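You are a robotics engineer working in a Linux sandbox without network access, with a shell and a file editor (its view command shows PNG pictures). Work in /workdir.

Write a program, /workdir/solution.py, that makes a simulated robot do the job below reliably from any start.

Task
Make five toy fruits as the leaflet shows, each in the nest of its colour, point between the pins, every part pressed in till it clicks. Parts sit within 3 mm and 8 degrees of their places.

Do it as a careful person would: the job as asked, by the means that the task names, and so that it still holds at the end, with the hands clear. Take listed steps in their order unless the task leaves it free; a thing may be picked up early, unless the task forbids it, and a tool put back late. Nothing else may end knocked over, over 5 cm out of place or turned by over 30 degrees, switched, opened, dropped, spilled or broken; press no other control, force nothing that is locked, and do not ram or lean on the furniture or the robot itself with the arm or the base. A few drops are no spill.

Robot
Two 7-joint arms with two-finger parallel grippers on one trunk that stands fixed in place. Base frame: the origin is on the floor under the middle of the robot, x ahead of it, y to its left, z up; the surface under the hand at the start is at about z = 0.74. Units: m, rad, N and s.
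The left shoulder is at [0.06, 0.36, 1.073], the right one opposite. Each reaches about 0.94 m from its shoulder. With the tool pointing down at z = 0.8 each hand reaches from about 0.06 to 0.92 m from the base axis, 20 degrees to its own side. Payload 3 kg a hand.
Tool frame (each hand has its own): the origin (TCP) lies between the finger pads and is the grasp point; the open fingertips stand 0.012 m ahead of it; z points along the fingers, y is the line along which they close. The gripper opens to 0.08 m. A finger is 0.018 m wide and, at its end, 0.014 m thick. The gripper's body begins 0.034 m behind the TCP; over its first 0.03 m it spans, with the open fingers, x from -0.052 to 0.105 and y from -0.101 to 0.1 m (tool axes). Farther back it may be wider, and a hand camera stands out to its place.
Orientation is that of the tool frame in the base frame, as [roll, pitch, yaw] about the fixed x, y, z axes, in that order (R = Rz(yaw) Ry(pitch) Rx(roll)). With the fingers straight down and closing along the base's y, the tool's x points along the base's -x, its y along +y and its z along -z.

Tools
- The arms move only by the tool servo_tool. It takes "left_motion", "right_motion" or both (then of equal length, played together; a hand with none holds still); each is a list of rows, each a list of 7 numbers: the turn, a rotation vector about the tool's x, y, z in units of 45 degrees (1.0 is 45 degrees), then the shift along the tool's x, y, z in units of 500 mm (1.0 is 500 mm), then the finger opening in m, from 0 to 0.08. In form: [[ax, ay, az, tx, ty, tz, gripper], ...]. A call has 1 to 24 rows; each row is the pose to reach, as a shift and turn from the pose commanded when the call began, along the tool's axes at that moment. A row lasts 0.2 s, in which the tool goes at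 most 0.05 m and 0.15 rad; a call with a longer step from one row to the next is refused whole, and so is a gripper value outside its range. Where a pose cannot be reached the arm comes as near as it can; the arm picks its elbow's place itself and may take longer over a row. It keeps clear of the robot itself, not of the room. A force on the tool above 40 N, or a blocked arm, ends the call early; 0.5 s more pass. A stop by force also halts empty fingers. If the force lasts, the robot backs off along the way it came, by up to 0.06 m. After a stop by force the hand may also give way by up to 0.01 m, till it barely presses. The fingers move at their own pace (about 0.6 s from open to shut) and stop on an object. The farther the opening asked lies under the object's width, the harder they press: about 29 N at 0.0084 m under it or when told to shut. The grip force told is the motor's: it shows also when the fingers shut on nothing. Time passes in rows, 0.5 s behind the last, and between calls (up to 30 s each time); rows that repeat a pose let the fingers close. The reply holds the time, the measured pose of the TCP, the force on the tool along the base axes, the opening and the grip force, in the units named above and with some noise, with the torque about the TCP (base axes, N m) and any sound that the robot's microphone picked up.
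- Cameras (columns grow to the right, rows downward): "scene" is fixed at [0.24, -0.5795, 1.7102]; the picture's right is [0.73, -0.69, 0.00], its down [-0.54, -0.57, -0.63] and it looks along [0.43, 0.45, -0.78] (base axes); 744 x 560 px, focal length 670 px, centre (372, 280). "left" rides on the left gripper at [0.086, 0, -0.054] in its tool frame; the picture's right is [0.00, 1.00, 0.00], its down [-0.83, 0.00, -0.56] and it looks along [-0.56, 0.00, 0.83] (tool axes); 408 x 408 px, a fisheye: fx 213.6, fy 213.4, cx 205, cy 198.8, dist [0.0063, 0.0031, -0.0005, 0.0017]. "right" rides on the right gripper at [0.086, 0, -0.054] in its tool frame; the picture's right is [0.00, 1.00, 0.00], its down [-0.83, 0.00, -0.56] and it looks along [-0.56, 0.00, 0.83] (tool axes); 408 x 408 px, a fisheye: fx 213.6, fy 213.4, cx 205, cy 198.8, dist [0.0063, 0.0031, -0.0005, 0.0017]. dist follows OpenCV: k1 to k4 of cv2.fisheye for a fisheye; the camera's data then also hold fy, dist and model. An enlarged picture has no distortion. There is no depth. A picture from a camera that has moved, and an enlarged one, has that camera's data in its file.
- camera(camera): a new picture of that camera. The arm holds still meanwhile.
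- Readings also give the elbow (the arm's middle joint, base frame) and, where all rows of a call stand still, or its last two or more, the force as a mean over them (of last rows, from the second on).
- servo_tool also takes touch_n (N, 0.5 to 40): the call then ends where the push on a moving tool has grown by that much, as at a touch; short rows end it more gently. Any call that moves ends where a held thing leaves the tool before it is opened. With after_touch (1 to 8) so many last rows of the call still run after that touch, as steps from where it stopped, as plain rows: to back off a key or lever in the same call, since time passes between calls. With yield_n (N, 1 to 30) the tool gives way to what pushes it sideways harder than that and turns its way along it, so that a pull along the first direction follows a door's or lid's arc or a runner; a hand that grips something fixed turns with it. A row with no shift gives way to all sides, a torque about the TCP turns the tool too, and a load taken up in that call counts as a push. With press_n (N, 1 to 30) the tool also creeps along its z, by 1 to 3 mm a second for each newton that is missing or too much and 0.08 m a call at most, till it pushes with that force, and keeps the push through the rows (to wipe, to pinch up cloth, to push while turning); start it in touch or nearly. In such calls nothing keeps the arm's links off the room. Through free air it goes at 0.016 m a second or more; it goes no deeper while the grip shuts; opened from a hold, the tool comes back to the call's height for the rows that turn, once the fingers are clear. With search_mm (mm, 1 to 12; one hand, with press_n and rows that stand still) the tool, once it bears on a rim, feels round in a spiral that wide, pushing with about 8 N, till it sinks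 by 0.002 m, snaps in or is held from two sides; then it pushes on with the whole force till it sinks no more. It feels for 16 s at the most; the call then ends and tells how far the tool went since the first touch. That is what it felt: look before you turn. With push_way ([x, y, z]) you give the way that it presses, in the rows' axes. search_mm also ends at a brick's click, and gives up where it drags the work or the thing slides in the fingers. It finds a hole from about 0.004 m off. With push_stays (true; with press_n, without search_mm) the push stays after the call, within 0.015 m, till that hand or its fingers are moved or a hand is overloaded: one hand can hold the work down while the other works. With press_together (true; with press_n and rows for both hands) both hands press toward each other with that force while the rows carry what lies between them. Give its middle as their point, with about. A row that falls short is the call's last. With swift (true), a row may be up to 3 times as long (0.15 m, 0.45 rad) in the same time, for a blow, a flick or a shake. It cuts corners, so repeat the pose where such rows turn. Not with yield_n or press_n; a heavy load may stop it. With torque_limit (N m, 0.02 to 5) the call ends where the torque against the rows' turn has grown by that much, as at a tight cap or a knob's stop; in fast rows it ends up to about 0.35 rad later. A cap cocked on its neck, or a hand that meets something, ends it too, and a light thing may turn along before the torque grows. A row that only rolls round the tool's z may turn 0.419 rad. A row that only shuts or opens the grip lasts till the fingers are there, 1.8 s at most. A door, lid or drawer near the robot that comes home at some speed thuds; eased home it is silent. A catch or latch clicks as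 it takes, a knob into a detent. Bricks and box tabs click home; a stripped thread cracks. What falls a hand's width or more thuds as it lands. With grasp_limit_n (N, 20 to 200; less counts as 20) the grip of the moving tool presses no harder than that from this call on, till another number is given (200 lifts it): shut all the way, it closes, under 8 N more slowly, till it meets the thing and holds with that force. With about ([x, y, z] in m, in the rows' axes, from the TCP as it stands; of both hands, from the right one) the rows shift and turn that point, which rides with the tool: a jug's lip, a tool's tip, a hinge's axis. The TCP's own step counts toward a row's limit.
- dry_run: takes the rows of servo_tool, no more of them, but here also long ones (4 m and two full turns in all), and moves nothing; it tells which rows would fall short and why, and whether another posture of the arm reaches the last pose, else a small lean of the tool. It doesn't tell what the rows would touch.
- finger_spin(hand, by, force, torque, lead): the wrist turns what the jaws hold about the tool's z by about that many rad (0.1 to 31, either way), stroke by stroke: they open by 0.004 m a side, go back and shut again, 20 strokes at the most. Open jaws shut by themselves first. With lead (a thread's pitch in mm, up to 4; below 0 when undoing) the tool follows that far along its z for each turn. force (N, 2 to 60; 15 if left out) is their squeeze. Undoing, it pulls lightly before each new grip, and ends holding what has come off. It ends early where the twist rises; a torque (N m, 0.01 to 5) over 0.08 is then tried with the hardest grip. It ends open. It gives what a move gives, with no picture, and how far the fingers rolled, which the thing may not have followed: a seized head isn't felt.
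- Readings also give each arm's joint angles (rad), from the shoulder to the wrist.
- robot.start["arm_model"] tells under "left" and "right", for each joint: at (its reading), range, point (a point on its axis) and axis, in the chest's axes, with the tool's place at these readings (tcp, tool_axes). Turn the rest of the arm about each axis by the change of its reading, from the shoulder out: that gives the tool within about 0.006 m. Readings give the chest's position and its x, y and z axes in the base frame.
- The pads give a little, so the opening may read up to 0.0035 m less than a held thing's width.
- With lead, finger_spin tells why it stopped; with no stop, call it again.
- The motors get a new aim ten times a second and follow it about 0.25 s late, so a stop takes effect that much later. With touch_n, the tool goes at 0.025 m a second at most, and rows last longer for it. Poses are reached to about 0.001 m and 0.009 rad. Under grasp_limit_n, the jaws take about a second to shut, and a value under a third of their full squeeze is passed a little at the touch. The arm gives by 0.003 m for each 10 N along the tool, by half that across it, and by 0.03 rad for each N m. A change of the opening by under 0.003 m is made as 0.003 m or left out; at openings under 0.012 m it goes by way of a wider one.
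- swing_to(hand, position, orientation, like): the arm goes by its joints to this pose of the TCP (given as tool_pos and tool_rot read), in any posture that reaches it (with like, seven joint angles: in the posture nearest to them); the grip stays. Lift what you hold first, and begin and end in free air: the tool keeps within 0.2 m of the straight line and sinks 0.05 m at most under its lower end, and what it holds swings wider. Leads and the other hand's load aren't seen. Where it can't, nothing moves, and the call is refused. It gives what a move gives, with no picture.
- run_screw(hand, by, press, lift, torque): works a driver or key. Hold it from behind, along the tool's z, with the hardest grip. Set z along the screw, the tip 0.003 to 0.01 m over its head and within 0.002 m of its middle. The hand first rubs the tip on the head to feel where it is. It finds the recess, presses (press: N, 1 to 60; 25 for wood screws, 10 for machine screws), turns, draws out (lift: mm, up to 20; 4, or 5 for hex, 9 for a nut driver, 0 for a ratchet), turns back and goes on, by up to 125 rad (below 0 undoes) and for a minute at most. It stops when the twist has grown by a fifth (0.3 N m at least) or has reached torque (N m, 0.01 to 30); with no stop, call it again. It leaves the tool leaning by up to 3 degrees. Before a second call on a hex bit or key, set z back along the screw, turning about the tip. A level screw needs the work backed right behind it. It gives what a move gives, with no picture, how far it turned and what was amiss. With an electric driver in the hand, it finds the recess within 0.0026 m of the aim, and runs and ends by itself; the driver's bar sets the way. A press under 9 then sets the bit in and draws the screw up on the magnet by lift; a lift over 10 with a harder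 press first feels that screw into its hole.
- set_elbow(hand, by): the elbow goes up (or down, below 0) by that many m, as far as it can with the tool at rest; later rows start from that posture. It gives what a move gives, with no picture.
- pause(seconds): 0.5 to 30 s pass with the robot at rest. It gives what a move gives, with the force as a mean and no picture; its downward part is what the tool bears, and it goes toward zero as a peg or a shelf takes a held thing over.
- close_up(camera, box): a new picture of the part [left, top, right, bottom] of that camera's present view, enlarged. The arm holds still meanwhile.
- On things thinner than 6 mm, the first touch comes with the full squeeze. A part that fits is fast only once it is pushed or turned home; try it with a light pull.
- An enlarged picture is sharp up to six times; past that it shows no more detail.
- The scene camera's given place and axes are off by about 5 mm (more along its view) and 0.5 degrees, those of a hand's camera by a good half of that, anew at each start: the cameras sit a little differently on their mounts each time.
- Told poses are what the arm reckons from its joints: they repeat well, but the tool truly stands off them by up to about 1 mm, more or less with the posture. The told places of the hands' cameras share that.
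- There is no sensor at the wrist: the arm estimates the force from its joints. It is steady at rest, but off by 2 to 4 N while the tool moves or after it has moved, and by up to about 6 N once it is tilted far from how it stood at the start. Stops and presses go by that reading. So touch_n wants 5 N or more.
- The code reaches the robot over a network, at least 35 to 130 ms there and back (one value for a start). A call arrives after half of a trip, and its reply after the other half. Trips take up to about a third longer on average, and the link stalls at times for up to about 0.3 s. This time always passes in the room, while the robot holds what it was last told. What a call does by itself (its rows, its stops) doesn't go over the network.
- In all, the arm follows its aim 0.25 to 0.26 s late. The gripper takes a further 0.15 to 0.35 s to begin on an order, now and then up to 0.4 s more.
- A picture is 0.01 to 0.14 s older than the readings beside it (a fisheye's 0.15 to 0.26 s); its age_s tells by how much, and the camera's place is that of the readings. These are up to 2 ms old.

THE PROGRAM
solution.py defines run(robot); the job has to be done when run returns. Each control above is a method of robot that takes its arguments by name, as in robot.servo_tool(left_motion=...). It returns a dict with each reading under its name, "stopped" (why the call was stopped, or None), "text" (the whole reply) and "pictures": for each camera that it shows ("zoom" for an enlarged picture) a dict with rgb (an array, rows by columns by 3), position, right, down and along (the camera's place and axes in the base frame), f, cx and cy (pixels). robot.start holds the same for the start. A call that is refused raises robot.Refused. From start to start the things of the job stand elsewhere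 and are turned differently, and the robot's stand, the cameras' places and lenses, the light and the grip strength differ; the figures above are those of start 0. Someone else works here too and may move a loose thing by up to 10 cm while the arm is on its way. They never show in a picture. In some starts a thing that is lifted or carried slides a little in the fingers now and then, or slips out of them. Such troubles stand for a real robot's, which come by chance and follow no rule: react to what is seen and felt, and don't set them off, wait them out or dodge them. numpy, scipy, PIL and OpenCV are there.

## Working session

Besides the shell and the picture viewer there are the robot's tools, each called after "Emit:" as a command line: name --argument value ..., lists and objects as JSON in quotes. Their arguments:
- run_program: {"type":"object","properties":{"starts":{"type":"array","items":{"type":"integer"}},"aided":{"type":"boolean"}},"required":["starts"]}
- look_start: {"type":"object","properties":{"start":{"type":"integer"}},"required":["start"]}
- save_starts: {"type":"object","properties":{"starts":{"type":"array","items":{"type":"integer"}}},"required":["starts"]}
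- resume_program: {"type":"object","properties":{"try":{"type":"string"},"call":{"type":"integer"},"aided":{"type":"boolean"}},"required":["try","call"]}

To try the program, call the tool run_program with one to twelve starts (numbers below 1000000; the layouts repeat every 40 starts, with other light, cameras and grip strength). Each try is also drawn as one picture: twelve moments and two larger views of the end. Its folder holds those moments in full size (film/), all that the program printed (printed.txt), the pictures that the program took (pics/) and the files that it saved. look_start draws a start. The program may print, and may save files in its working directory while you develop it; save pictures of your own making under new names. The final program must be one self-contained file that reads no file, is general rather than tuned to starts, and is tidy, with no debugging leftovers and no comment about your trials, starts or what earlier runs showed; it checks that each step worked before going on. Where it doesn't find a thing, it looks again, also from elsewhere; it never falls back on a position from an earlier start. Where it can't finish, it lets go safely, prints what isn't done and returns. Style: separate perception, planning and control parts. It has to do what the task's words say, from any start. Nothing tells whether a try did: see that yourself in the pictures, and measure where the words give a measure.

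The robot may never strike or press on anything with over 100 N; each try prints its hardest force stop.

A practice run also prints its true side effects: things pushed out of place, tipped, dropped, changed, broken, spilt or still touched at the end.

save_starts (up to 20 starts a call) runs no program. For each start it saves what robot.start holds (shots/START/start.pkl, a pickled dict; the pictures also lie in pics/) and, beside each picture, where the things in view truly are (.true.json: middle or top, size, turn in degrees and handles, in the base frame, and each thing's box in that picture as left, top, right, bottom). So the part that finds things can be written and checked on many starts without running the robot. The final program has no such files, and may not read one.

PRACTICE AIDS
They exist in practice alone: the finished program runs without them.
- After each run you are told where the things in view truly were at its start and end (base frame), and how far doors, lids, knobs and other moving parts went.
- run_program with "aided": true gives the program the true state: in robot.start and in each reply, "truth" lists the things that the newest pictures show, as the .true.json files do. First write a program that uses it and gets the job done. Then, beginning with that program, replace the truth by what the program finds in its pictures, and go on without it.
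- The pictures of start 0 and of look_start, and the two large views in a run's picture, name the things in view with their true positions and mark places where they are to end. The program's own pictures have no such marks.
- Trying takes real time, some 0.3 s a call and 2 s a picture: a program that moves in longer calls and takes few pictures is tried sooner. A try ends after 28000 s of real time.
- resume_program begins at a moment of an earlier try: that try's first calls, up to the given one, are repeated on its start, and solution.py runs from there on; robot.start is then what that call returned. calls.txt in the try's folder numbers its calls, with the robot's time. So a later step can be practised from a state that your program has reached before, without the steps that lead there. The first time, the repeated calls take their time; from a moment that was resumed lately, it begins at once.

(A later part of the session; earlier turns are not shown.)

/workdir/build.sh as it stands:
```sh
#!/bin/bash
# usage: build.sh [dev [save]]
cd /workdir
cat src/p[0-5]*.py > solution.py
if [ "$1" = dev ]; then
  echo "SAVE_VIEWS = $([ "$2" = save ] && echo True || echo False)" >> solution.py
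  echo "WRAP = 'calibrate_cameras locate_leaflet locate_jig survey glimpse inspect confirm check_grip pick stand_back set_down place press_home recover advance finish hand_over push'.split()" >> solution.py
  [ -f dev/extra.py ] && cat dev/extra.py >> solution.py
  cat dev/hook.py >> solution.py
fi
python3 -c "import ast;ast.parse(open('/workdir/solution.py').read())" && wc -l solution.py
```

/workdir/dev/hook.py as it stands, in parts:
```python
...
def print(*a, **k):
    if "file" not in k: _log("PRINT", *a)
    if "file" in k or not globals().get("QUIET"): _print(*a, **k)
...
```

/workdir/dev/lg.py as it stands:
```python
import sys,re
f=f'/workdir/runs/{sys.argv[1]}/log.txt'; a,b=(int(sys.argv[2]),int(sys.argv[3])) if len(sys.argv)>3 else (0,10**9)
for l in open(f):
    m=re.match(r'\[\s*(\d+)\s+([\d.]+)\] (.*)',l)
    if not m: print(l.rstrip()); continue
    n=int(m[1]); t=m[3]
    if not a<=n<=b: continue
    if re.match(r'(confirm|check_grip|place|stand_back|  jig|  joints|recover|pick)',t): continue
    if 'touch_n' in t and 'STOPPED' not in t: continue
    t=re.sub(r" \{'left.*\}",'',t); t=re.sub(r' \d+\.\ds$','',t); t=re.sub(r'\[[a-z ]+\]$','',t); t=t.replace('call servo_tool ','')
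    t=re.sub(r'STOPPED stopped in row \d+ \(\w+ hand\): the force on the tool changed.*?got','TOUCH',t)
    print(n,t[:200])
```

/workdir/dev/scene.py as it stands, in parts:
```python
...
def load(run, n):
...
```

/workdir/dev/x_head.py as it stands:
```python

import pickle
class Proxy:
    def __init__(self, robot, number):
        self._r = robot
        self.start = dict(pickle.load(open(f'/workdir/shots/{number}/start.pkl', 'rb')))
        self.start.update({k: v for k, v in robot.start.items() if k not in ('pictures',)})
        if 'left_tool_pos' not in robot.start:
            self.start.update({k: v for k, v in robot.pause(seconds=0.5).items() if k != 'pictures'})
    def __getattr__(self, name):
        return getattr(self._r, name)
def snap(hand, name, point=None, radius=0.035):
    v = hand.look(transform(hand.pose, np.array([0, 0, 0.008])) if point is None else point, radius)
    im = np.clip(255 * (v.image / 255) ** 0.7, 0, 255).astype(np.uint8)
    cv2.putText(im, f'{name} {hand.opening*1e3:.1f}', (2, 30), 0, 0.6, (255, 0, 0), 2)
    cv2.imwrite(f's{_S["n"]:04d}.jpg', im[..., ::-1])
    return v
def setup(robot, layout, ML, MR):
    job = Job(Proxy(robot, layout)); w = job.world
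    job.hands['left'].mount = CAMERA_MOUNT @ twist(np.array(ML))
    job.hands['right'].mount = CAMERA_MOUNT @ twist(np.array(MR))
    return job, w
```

Emit:
resume_program --try "067_start135" --call 514 --aided true

```text
start 135: the program ran to its end; ended at 989 s after 89 calls; force stops 0; side effects: none; picture: runs/076_start135/film.png
truly, at the start (base frame, m): orange back shell middle [0.747, 0.171, 0.752], turned -95.0 degrees; dark leaf sprig middle [0.822, -0.098, 0.758], turned -91.0 degrees; orange face shell middle [0.621, -0.462, 0.768], turned -92.0 degrees; yellow back shell middle [0.817, 0.053, 0.752], turned -135.0 degrees; dark leaf sprig middle [0.816, -0.158, 0.758], turned -102.0 degrees; yellow face shell middle [0.69, -0.468, 0.768], turned -37.0 degrees; red back shell middle [0.72, 0.116, 0.752], turned -50.0 degrees; dark leaf sprig middle [0.811, -0.221, 0.758], turned -93.0 degrees; red face shell middle [0.559, -0.479, 0.768], turned -62.0 degrees; purple back shell middle [0.839, 0.114, 0.752], turned 40.0 degrees; dark leaf sprig middle [0.805, -0.283, 0.758], turned -87.0 degrees; purple face shell middle [0.591, -0.539, 0.768], turned -122.0 degrees; green back shell middle [0.779, 0.11, 0.752], turned 180.0 degrees; dark leaf sprig middle [0.799, -0.344, 0.758], turned -98.0 degrees; green face shell middle [0.652, -0.517, 0.768], turned -57.0 degrees; sprig rest middle [0.811, -0.221, 0.748], turned -95.0 degrees
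truly, at the end (base frame, m): orange back shell middle [0.678, -0.06, 0.762], turned -94.0 degrees; dark leaf sprig middle [0.655, -0.059, 0.771], turned -92.0 degrees; orange face shell middle [0.678, -0.06, 0.78], turned -92.0 degrees; yellow back shell middle [0.678, -0.122, 0.762], turned -89.0 degrees; dark leaf sprig middle [0.655, -0.122, 0.771], turned -93.0 degrees; yellow face shell middle [0.69, -0.468, 0.768], turned -37.0 degrees; red back shell middle [0.678, -0.184, 0.762], turned -90.0 degrees; dark leaf sprig middle [0.655, -0.184, 0.771], turned -90.0 degrees; red face shell middle [0.559, -0.479, 0.768], turned -62.0 degrees; purple back shell middle [0.678, -0.246, 0.762], turned -88.0 degrees; dark leaf sprig middle [0.655, -0.247, 0.771], turned -89.0 degrees; purple face shell middle [0.591, -0.539, 0.768], turned -122.0 degrees; green back shell middle [0.678, -0.308, 0.762], turned -89.0 degrees; dark leaf sprig middle [0.799, -0.344, 0.758], turned -98.0 degrees; green face shell middle [0.652, -0.517, 0.768], turned -57.0 degrees; sprig rest middle [0.811, -0.221, 0.748], turned -95.0 degrees
seated True
calls 89 time 988.8 elbow -0.374 8
```

```bash
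cd /workdir; python3 dev/lg.py 076_start135 | grep -v "swing\|find1" | cut -c1-170; python3 dev/mk_stuck.py 048_start47 440; ./build.sh dev; sed -n 438,442p runs/048_start47/calls.txt; sed -n 526,530p runs/048_start51/calls.txt
```

```text
3 advance sprig purple
5 hand_over right
13   held q0.75 d[-0.7 -2.3 -0.3] r[ 11.    2.9 -10.7]
22 hand_over left
30   held q0.77 d[-0.5 -0.1  1.2] r[ 2.  11.2 -0.6]
39 set_down right
50    {'touch_n': 6} TOUCH [] [-0.3, 0.1, 2.3] [0.5186, 0.0163, 0.7523] 0.0385
54 PLAN sprig at (529.3,16.4,742.3) h0.1 l5.6: right EDGE_HOLD az0 p-10  -> seat cost 31 risk 23
65   grip d[ 1.6  0.  11.8] r[  -0.1 -169.9   -0.3] 0.0364
67   seat purple q0.95 (673.9,-245.9,769.8) h0.0 l0.0 -> (674.7,-245.8,770.0) h2.0 l0.1 ERR [0.3 0.3 8. ] yaw -0.0 
68   held q0.92 d[-0.2  0.2  0.6] r[-2.1  0.2  0.6]
68   slide d[-0.2  0.2  0.6] r[-2.1  0.2  0.6] 0.0364
79 advance sprig purple
79 press_home sprig purple
87    {'press_n': 16}  ['heard: snap'] [-3.9, 0.5, 15.9] [0.6595, -0.2466, 0.7859] 0.0
89 PRINT seated True
89 END cpu 4.343288222
[[3.2, 1.9, 2.8, 0.1, -0.2, -0.2], [-0.1, 0.6, 3.9, -0.0, -0.1, 0.0]] ('579.3', '-234.4', '751.6', '-0.1') green right 5
2123 solution.py
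438 633.2 s servo_tool
439 634.8 s servo_tool
440 634.9 s close_up
441 636.5 s servo_tool
442 637.9 s servo_tool
526 777.7 s servo_tool
527 779.3 s servo_tool
528 779.4 s close_up
529 785.4 s servo_tool
530 787.0 s servo_tool
```

Emit:
resume_program --try "048_start47" --call 440 --aided true

```text
start 47: the program ran to its end; ended at 1004 s after 186 calls; force stops 0; side effects: none; picture: runs/077_start47/film.png
truly, at the start (base frame, m): orange back shell middle [0.506, 0.132, 0.752], turned -79.0 degrees; dark leaf sprig middle [0.779, -0.048, 0.758], turned -93.0 degrees; orange face shell middle [0.632, -0.484, 0.768], turned -130.0 degrees; yellow back shell middle [0.607, 0.039, 0.752], turned -119.0 degrees; dark leaf sprig middle [0.771, -0.108, 0.758], turned -104.0 degrees; yellow face shell middle [0.683, -0.531, 0.768], turned -75.0 degrees; red back shell middle [0.496, 0.072, 0.752], turned -34.0 degrees; dark leaf sprig middle [0.763, -0.171, 0.758], turned -95.0 degrees; red face shell middle [0.573, -0.459, 0.768], turned -100.0 degrees; purple back shell middle [0.611, 0.104, 0.752], turned 56.0 degrees; dark leaf sprig middle [0.755, -0.233, 0.758], turned -89.0 degrees; purple face shell middle [0.561, -0.526, 0.768], turned -160.0 degrees; green back shell middle [0.554, 0.083, 0.752], turned -164.0 degrees; dark leaf sprig middle [0.747, -0.293, 0.758], turned -100.0 degrees; green face shell middle [0.622, -0.546, 0.768], turned -95.0 degrees; small steel tray middle [0.552, 0.087, 0.747], turned -14.0 degrees
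truly, at the end (base frame, m): orange back shell middle [0.628, -0.11, 0.762], turned -89.0 degrees; dark leaf sprig middle [0.605, -0.11, 0.771], turned -91.0 degrees; orange face shell middle [0.628, -0.11, 0.78], turned -87.0 degrees; yellow back shell middle [0.628, -0.172, 0.762], turned -90.0 degrees; dark leaf sprig middle [0.605, -0.172, 0.771], turned -90.0 degrees; yellow face shell middle [0.683, -0.531, 0.768], turned -75.0 degrees; red back shell middle [0.628, -0.234, 0.762], turned -88.0 degrees; dark leaf sprig middle [0.605, -0.235, 0.771], turned -89.0 degrees; red face shell middle [0.573, -0.459, 0.768], turned -100.0 degrees; purple back shell middle [0.628, -0.296, 0.762], turned -93.0 degrees; dark leaf sprig middle [0.605, -0.295, 0.771], turned -92.0 degrees; purple face shell middle [0.561, -0.526, 0.768], turned -160.0 degrees; green back shell middle [0.628, -0.358, 0.762], turned -92.0 degrees; dark leaf sprig middle [0.605, -0.358, 0.772], turned -91.0 degrees; green face shell middle [0.622, -0.546, 0.768], turned -95.0 degrees; peg board middle [0.618, -0.509, 0.756], turned -110.0 degrees
swing_to was refused: it found no way there; nothing moved
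swing_to was refused: it found no way there; nothing moved
swing_to was refused: it found no way there; nothing moved
swing_to was refused: it found no way there; nothing moved
the hands touched while passing the sprig
the hands touched while passing the sprig
seated False
calls 186 time 1004.2 elbow -0.427 179
```

```bash
cd /workdir; python3 dev/lg.py 077_start47 | grep -v "find1" | cut -c1-250
```

```text
3 advance sprig green
5 hand_over right
8 PRINT swing_to was refused: it found no way there; nothing moved
9    call pause {'seconds': 1.5}  [] [-0.8, -0.4, -0.4] [0.5008, -0.1616, 1.0003] 0.0343
9 set_down right
11    {'touch_n': 6} TOUCH [] [-1.4, -0.2, -0.3] [0.4703, -0.0348, 0.7527] 0.0343
15 advance sprig green
17 hand_over right
20 PRINT swing_to was refused: it found no way there; nothing moved
21    call pause {'seconds': 1.5}  [] [-1.3, -0.1, -0.3] [0.4996, -0.1627, 1.0002] 0.034
21 set_down right
23    {'touch_n': 6} TOUCH [] [-0.9, -0.8, 0.4] [0.4708, -0.0346, 0.7528] 0.034
27 advance sprig green
29 hand_over right
32 PRINT swing_to was refused: it found no way there; nothing moved
33    call pause {'seconds': 1.5}  [] [-0.1, -0.4, -0.3] [0.4995, -0.1612, 1.0004] 0.0332
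33 set_down right
35    {'touch_n': 6} TOUCH [] [-0.8, 0.4, 0.6] [0.4701, -0.0346, 0.7528] 0.0327
39 advance sprig green
41 hand_over right
44 PRINT swing_to was refused: it found no way there; nothing moved
45    call pause {'seconds': 1.5}  [] [-0.6, -0.2, 0.8] [0.5, -0.1625, 1.0] 0.0257
45 set_down right
47    {'touch_n': 6} TOUCH [] [-0.6, -1.1, 0.9] [0.4696, -0.0346, 0.7527] 0.0257
51 advance sprig green
53 hand_over right
56    swing [0.079, 0.194, -0.106, 2.426, 1.524, 1.623, -0.969] [0.201, -0.3579, 1.367]
56    call swing_to {'hand': 'right', 'position': [0.5, -0.162, 1.0], 'orientation': [1.5673634200440936, -0.07846490997444433, -3.097824671655792], 'like': [0, 0.3, 0, 2.3, 1.7, 1.5, -0.8]}  [] [-1.7, 1
59    swing [-0.051, 0.195, 0.024, 2.421, 1.504, 1.604, 0.606] [0.202, 0.3652, 1.3669]
59    call swing_to {'hand': 'left', 'position': [0.5, 0.162, 1.0], 'orientation': [1.527163095495038, -1.4922565104551522, 4.440892098500626e-16], 'like': [0, 0.3, 0, 2.3, 1.7, 1.5, -0.8]}  [] [1.9, -2.
61   held q0.37 d[-2.3  5.   3.4] r[18.8 11.7  9.9]
64    {'touch_n': 7} TOUCH [] [1.5, -1.0, -1.1] [0.4819, 0.0185, 0.919] 0.0343
64 PRINT the hands touched while passing the sprig
65    call pause {'seconds': 1.5}  [] [-0.6, 0.1, 0.3] [0.4686, -0.0055, 0.9203] 0.01
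66 set_down right
69    swing [0.061, -0.108, 0.358, 2.386, 0.047, 0.857, 0.382] [0.1009, 0.328, 1.396]
69    call swing_to {'hand': 'left', 'position': [0.5, 0.162, 1.0], 'orientation': [3.141592653589793, 2.220446049250313e-16, 3.141592653589793], 'like': [0, 0, 0, 2, 0, 1, 0]}  [] [-0.1, 1.1, 0.8] [0.50
73    swing [0.093, -0.108, 0.326, 2.386, 0.049, 0.855, 0.386] [0.101, -0.33, 1.396]
73    call swing_to {'hand': 'right', 'position': [0.5, -0.162, 1.0], 'orientation': [3.141592653589793, 2.220446049250313e-16, 3.141592653589793], 'like': [0, 0, 0, 2, 0, 1, 0]}  [] [-1.5, -0.7, 0.3] [0
75    {'touch_n': 6} TOUCH [] [-0.2, -0.2, 0.8] [0.4703, -0.0342, 0.7526] 0.01
79 advance sprig green
81 hand_over right
84    swing [0.112, 0.197, -0.141, 2.423, 1.524, 1.632, -0.97] [0.2019, -0.356, 1.367]
84    call swing_to {'hand': 'right', 'position': [0.5, -0.162, 1.0], 'orientation': [1.5673634200440936, -0.07846490997444433, -3.097824671655792], 'like': [0, 0.3, 0, 2.3, 1.7, 1.5, -0.8]}  [] [-1.7, 0
87    swing [-0.066, 0.197, 0.04, 2.421, 1.506, 1.606, 0.602] [0.203, 0.366, 1.3669]
87    call swing_to {'hand': 'left', 'position': [0.5, 0.162, 1.0], 'orientation': [1.527163095495038, -1.4922565104551522, 4.440892098500626e-16], 'like': [0, 0.3, 0, 2.3, 1.7, 1.5, -0.8]}  [] [0.8, -0.
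89   held q0.25 d[4.3 5.5 4.1] r[-17.8 -36.4 -16.2]
92    {'touch_n': 7} TOUCH [] [3.2, 0.3, 0.2] [0.4831, 0.0174, 0.9197] 0.0335
92 PRINT the hands touched while passing the sprig
93    call pause {'seconds': 1.5}  [] [-1.5, 0.5, 1.0] [0.4697, -0.0063, 0.9208] 0.0111
94 set_down right
97    swing [0.066, -0.106, 0.354, 2.381, 0.051, 0.864, 0.382] [0.1013, 0.3291, 1.3951]
97    call swing_to {'hand': 'left', 'position': [0.5, 0.162, 1.0], 'orientation': [3.141592653589793, 2.220446049250313e-16, 3.141592653589793], 'like': [0, 0, 0, 2, 0, 1, 0]}  [] [-1.9, -1.0, -0.4] [0.
101    swing [0.04, -0.108, 0.379, 2.382, 0.056, 0.864, 0.377] [0.101, -0.3279, 1.395]
101    call swing_to {'hand': 'right', 'position': [0.5, -0.162, 1.0], 'orientation': [3.141592653589793, 2.220446049250313e-16, 3.141592653589793], 'like': [0, 0, 0, 2, 0, 1, 0]}  [] [-1.5, -0.4, 0.0] [0
103    {'touch_n': 6} TOUCH [] [-0.9, -0.5, 0.1] [0.4699, -0.0337, 0.7528] 0.0105
107 advance sprig green
109 inspect sprig 
118   find3 sprig leaf q0.87 (502.8,-28.4,741.8) h66.6 l172.6 ERR [-0.4 -0.9 -0.2] yaw 179.6 
118 PLAN sprig at (502.8,-28.4,741.8) h66.6 l172.6: right STALK_HOLD az0 p150 F -> other hand cost 154 risk 34
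130   grip d[-7.8 -9.1 10.6] r[-29.4 -17.7  85.7] 0.0065
130 hand_over right
133    swing [0.323, 0.276, -0.358, 2.274, 1.342, 1.751, -0.997] [0.221, -0.3368, 1.356]
133    call swing_to {'hand': 'right', 'position': [0.5, -0.162, 1.0], 'orientation': [1.6416240093725203, -0.010850494652183018, -2.878417357607853], 'like': [0, 0.3, 0, 2.3, 1.7, 1.5, -0.8]}  [] [-1.6, 
136    swing [0.607, 0.323, -0.658, 2.272, 1.4, 1.833, 0.525] [0.2219, 0.309, 1.3522]
136    call swing_to {'hand': 'left', 'position': [0.5, 0.162, 1.0], 'orientation': [-2.7908883936884266, -1.499797461379103, -2.1830897153786726], 'like': [0, 0.3, 0, 2.3, 1.7, 1.5, -0.8]}  [] [1.8, -0.4
138   held q0.79 d[ 1.2 -1.4  0.9] r[-0.4 -5.4  1.5]
147 set_down left
150    swing [0.072, -0.106, 0.347, 2.382, 0.056, 0.86, 0.382] [0.1009, -0.3291, 1.3951]
150    call swing_to {'hand': 'right', 'position': [0.5, -0.162, 1.0], 'orientation': [3.141592653589793, 2.220446049250313e-16, 3.141592653589793], 'like': [0, 0, 0, 2, 0, 1, 0]}  [] [-0.9, -1.5, 0.7] [0
154    swing [0.073, -0.106, 0.347, 2.382, 0.044, 0.862, 0.391] [0.1019, 0.329, 1.3951]
154    call swing_to {'hand': 'left', 'position': [0.5, 0.162, 1.0], 'orientation': [3.141592653589793, 2.220446049250313e-16, 3.141592653589793], 'like': [0, 0, 0, 2, 0, 1, 0]}  [] [-0.7, 0.5, -0.2] [0.5
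158    {'touch_n': 6} TOUCH [] [-1.3, 1.5, 0.1] [0.4697, -0.0345, 0.7526] 0.0383
162 advance sprig green
162 PLAN sprig at (478.8,-34.7,742.4) h-0.8 l5.1: right EDGE_HOLD az0 p-10  -> seat cost 28 risk 16
172    {'touch_n': 7} TOUCH [] [-0.7, -0.8, 1.3] [0.4756, -0.0355, 0.7541] 0.0429
174   grip d[ 0.7  0.1 12.3] r[  -0.4 -169.9   -0.1] 0.0365
177   seat green q0.96 (623.6,-358.5,769.6) h-0.1 l0.0 -> (624.2,-358.2,769.6) h-1.5 l0.1 ERR [-0.2 -0.3  7.6] yaw 0.5 
178   held q0.85 d[-0.6  0.1  0.6] r[-1.5  0.3  0.3]
178   slide d[-0.6  0.1  0.6] r[-1.5  0.3  0.3] 0.0365
186 PRINT seated False
186 END cpu 10.333108664
```

```bash
cd /workdir; cat > /tmp/fk.py <<'E'
import pickle,numpy as np
from scipy.spatial.transform import Rotation as R
st=pickle.load(open('/workdir/shots/7/start.pkl','rb')); m=st['arm_model']['right']
def fk(q):
    p=np.array(m['tcp'],float)
    for k in range(6,-1,-1):
        p=R.from_rotvec(np.array(m['axis'][k])*(q[k]-m['at'][k])).apply(p-m['point'][k])+m['point'][k]
    return p+st['chest position']
np.set_printoptions(precision=3,suppress=True)
for a,b in [([0.093,-0.108,0.326,2.386,0.049,0.855,0.386],[0.079,0.194,-0.106,2.426,1.524,1.623,-0.969]),([0.093,-0.108,0.326,2.386,0.049,0.855,0.386],[0.323,0.276,-0.358,2.274,1.342,1.751,-0.997])]:
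    a,b=np.array(a),np.array(b); print(np.array([fk(a+(b-a)*s) for s in np.linspace(0,1,7)]))
print(m['range'])
E
python3 /tmp/fk.py; grep -h "swing_to was refused" runs/*/log.txt | wc -l; grep -l "swing_to was refused" runs/*/log.txt; grep -h "call swing_to" runs/*/log.txt | wc -l; grep -h -A3 "no way there" runs/077*/calls.txt | head
```

```text
[[ 0.501 -0.162  1.   ]
 [ 0.474 -0.175  0.97 ]
 [ 0.451 -0.174  0.954]
 [ 0.439 -0.164  0.952]
 [ 0.443 -0.153  0.961]
 [ 0.465 -0.15   0.979]
 [ 0.5   -0.161  1.   ]]
[[ 0.501 -0.162  1.   ]
 [ 0.479 -0.176  0.973]
 [ 0.459 -0.177  0.957]
 [ 0.448 -0.17   0.955]
 [ 0.451 -0.161  0.963]
 [ 0.47  -0.156  0.979]
 [ 0.5   -0.162  1.   ]]
[[-2.86234, 2.86234], [-1.72788, 1.72788], [-2.86234, 2.86234], [0.10472, 3.03687], [-2.86234, 2.86234], [-0.57596, 3.12414], [-3.64774, 2.07694]]
9
runs/060_start86/log.txt
runs/067_start167/log.txt
runs/073_start257/log.txt
runs/077_start47/log.txt
774
```

```bash
cd /workdir && wc -l src/*.py && cat build.sh && ls dev && cat src/p0*.py src/p1*.py
```

```text
   90 src/p0_head.py
   87 src/p1_models.py
  419 src/p2_vision.py
  669 src/p3_plan.py
  177 src/p4_control.py
  502 src/p5_job.py
 1944 total
#!/bin/bash
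# usage: build.sh [dev [save]]
cd /workdir
cat src/p[0-5]*.py > solution.py
if [ "$1" = dev ]; then
  echo "SAVE_VIEWS = $([ "$2" = save ] && echo True || echo False)" >> solution.py
  echo "WRAP = 'calibrate_cameras locate_leaflet locate_jig survey glimpse inspect confirm check_grip pick stand_back set_down place press_home recover advance finish hand_over push'.split()" >> solution.py
  [ -f dev/extra.py ] && cat dev/extra.py >> solution.py
  cat dev/hook.py >> solution.py
fi
python3 -c "import ast;ast.parse(open('/workdir/solution.py').read())" && wc -l solution.py
base.py
c1.py
c2.py
c3.py
cal.py
col.py
dr.py
e1.py
e10.py
e11.py
e12.py
e13.py
e14.py
e2.py
e3.py
e4.py
e5.py
e6.py
e7.py
e8.py
e9.py
ed.py
extra.py
fit.py
fit_shell.py
fit_sprig.py
hook.py
lg.py
lib.py
log.txt
m7.npy
mk_stuck.py
mont.py
mounts.pk
ov.py
restfit.py
scene.py
sm.py
st1.py
t1.py
t2.py
t3.py
t4.py
t5.py
t6.py
t7.py
t8.py
x_common.py
x_drop.py
x_drop2.py
x_drop3.py
x_fliptest.py
x_fork.py
x_head.py
x_init.py
x_lean.py
x_loop.py
x_stuck.py
x_tip.py
x_upside.py
x_vee.py
"""Assemble five toy fruits (back shell, leaf sprig, face shell) in the nests of a jig.

Perception fits shape models to the pictures of the hand cameras, planning chooses arms and
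grasps, and control moves the hands. The job at the end of the file puts them together: a
part counts as fitted once it has been seen on its seat and heard to click.

Poses are 4 x 4 matrices in the base frame; lengths are in m, angles in degrees.
"""
import copy
import itertools
from collections import Counter
from dataclasses import dataclass, field

import cv2
import numpy as np
from scipy.ndimage import gaussian_filter1d
from scipy.optimize import linear_sum_assignment
from scipy.signal import lfilter
from scipy.spatial import cKDTree
from scipy.spatial.transform import Rotation

MM = 0.001


# ---------------------------------------------------------------------------------------
# Geometry
# ---------------------------------------------------------------------------------------

def rigid(position=(0, 0, 0), rotation=np.eye(3)):
    pose = np.eye(4)
    pose[:3, :3], pose[:3, 3] = rotation, position
    return pose


def shift(x=0.0, y=0.0, z=0.0):
    return rigid((x, y, z))


def turn(axis, degrees):
    return rigid(rotation=Rotation.from_euler(axis, degrees, degrees=True).as_matrix())


def twist(six):
    """The pose for a shift in mm followed by a rotation vector in degrees."""
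    return rigid(six[:3] * MM, cv2.Rodrigues(np.radians(six[3:]))[0])


def inverse(pose):
    return rigid(-pose[:3, 3] @ pose[:3, :3], pose[:3, :3].T)


def transform(pose, points):
    return points @ pose[:3, :3].T + pose[:3, 3]


def rotation_vector(pose):
    return Rotation.from_matrix(pose[:3, :3]).as_rotvec(degrees=True)


def distance(a, b):
    return np.linalg.norm(a[:3, 3] - b[:3, 3])


def angle(a, b):
    return np.linalg.norm(rotation_vector(inverse(a) @ b))


def heading(pose):
    return np.degrees(np.arctan2(pose[1, 0], pose[0, 0]))


def lean(pose):
    """How far the pose's z axis is off the upward vertical."""
    return np.degrees(np.arccos(np.clip(pose[2, 2], -1, 1)))


def tool_lean(tool):
    return 180 - lean(tool)


def lies_level(tool):
    return tool_lean(tool) > 65


def unit(vectors):
    return vectors / (np.linalg.norm(vectors, axis=-1, keepdims=True) + 1e-12)


def grid(*axes):
    return np.stack(np.meshgrid(*axes, indexing="ij"), -1).reshape(-1, len(axes))


# ---------------------------------------------------------------------------------------
# Shapes of the parts, the jig and the hand
#
# A part's frame has x toward the fruit's point and z up as the part lies in the finished
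# fruit. A shell's origin is the middle of its round rim; a sprig's lies between its stems.
# ---------------------------------------------------------------------------------------

SHELL_RADIUS = 17.1 * MM
TABLE_Z = 0.74
LABEL_Z = TABLE_Z + 12 * MM
PART_Z = TABLE_Z + 20 * MM
WORK_X, WORK_Y = (0.3, 1.0), (-0.7, 0.5)
LEAFLET_SIZE, LEAFLET_LEAN = (0.42, 0.3), 28.5
NEST_PITCH = 62 * MM
NEST_FROM_LABEL = shift(44.5 * MM, 0, 18 * MM)
SEAT_ON_BACK = {"sprig": shift(-20 * MM, 0, 1 * MM), "face": shift(0, 0, 1.3 * MM)}

HAND_DOWN = turn("y", 180)
CAMERA_MOUNT = shift(0.086, 0, -0.054) @ turn("y", -34.2) @ turn("z", 90)
FINGERTIP, PAD_MIDDLE = 12 * MM, 3 * MM


def shell_points(hollow_up):
    """Surface points of a half shell: a sphere drawn out to a point, with two notches."""
    def profile(azimuth):
        cone = np.arccos(17 / 23.8)
        flank = 17 / np.cos(np.clip(cone - np.abs(azimuth), 0, None))
        return np.minimum(flank, 23.2)

    along, around = grid(np.radians(np.arange(0, 180.1, 0.75)),
                         np.radians(np.arange(0, 180.1, 1.0))).T
    rim = np.c_[np.cos(along), np.sin(along)] * profile(along)[:, None]
    points = np.c_[rim[:, 0], rim[:, 1] * np.cos(around), rim[:, 1] * np.sin(around)]
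    edge = points[points[:, 2] < 1e-6]
    rings = [edge * (1 - inset / 17) for inset in np.linspace(0, 2, 7)]
    if hollow_up:
        points[:, 2] = np.minimum(points[:, 2], 15.7)
        rings += [edge * (1 - inset / 17) - [0, 0, lip]
                  for inset, lip in grid([0.8, 1.4, 2.0], [0.4, 0.8])]
    else:
        groove = 0.64 * np.exp(-(points[:, 1] / 1.9) ** 2) * np.clip(points[:, 2] / 5, 0, 1)
        points *= (1 - groove / 17)[:, None]
    points = np.vstack([points] + rings)

    sin, cos = np.sin(np.radians(24)), np.cos(np.radians(24))
    across = np.abs(points[:, 1]) * cos + points[:, 0] * sin
    depth = np.maximum(points[:, 2], 0) + 1e-3
    widen = np.maximum(3.4 / np.hypot(across, depth) - 1, 0) * (points[:, 0] < 0)
    points += widen[:, None] * np.c_[across * sin, across * cos * np.sign(points[:, 1]),
                                     depth * (points[:, 2] >= 0)]
    return points * [1, 1, -1 if hollow_up else 1] * SHELL_RADIUS / 17


def sprig_points():
    """Surface points of a sprig: a U-shaped stalk with a leaf at each end."""
    knots = np.array([[9.43, 0, 3.3], [9.09, 3.03, 3.22], [6.98, 5.59, 2.71], [1.79, 7.88, 2.01]])
    x, y, radius = (np.interp(np.linspace(0, 3, 60), range(4), k) for k in knots.T)
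    tangent = unit(gaussian_filter1d(np.c_[x, y], 5, axis=0, order=1, mode="nearest"))
    tangent[0] = 0, 1
    ring = np.linspace(0, 2 * np.pi, 100, endpoint=False)[:, None]
    stalk = np.stack([x + radius * tangent[:, 1] * np.cos(ring),
                      y - radius * tangent[:, 0] * np.cos(ring), radius * np.sin(ring)], -1)

    t = np.linspace(0, 1, 90)
    width = np.interp(t, np.linspace(0, 1, 8), [1.89, 3.8, 5.07, 5.46, 4.9, 3.57, 1.9, 0.15])
    root, tip = np.r_[knots[3, :2], 0], np.array([-14.33, 19.82, -0.29])
    side = unit(np.cross(tip - root, [0, 0, 1]))
    leaf = root + t[:, None] * (tip - root) + (width * np.cos(ring))[..., None] * side
    leaf[..., 2] += 5.4 * t * (1 - t) + 1.46 * np.sqrt(width / 5) * np.sin(ring)
    half = np.vstack([stalk.reshape(-1, 3), leaf.reshape(-1, 3)])
    return np.vstack([half, half * [1, -1, 1]]) * MM


def finger_clouds(opening):
    """Corner points of each finger in the tool's frame, with a margin."""
    tip = grid([-0.010, 0.010], [-0.002, 0.015], [-0.007, 0.013])
    root = grid([-0.013, 0.013], [0.015, 0.03], [-0.034])
    corners = np.vstack([tip, root]) + [0, opening / 2, 0]
    return [corners, corners * [1, -1, 1]]


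def thin_out(points, spacing):
    """One point for each cell of a grid: the one that lies farthest out."""
    points = points[np.argsort(-np.linalg.norm(points, axis=1))]
    return points[np.unique(np.round(points / spacing), axis=0, return_index=True)[1]]
```

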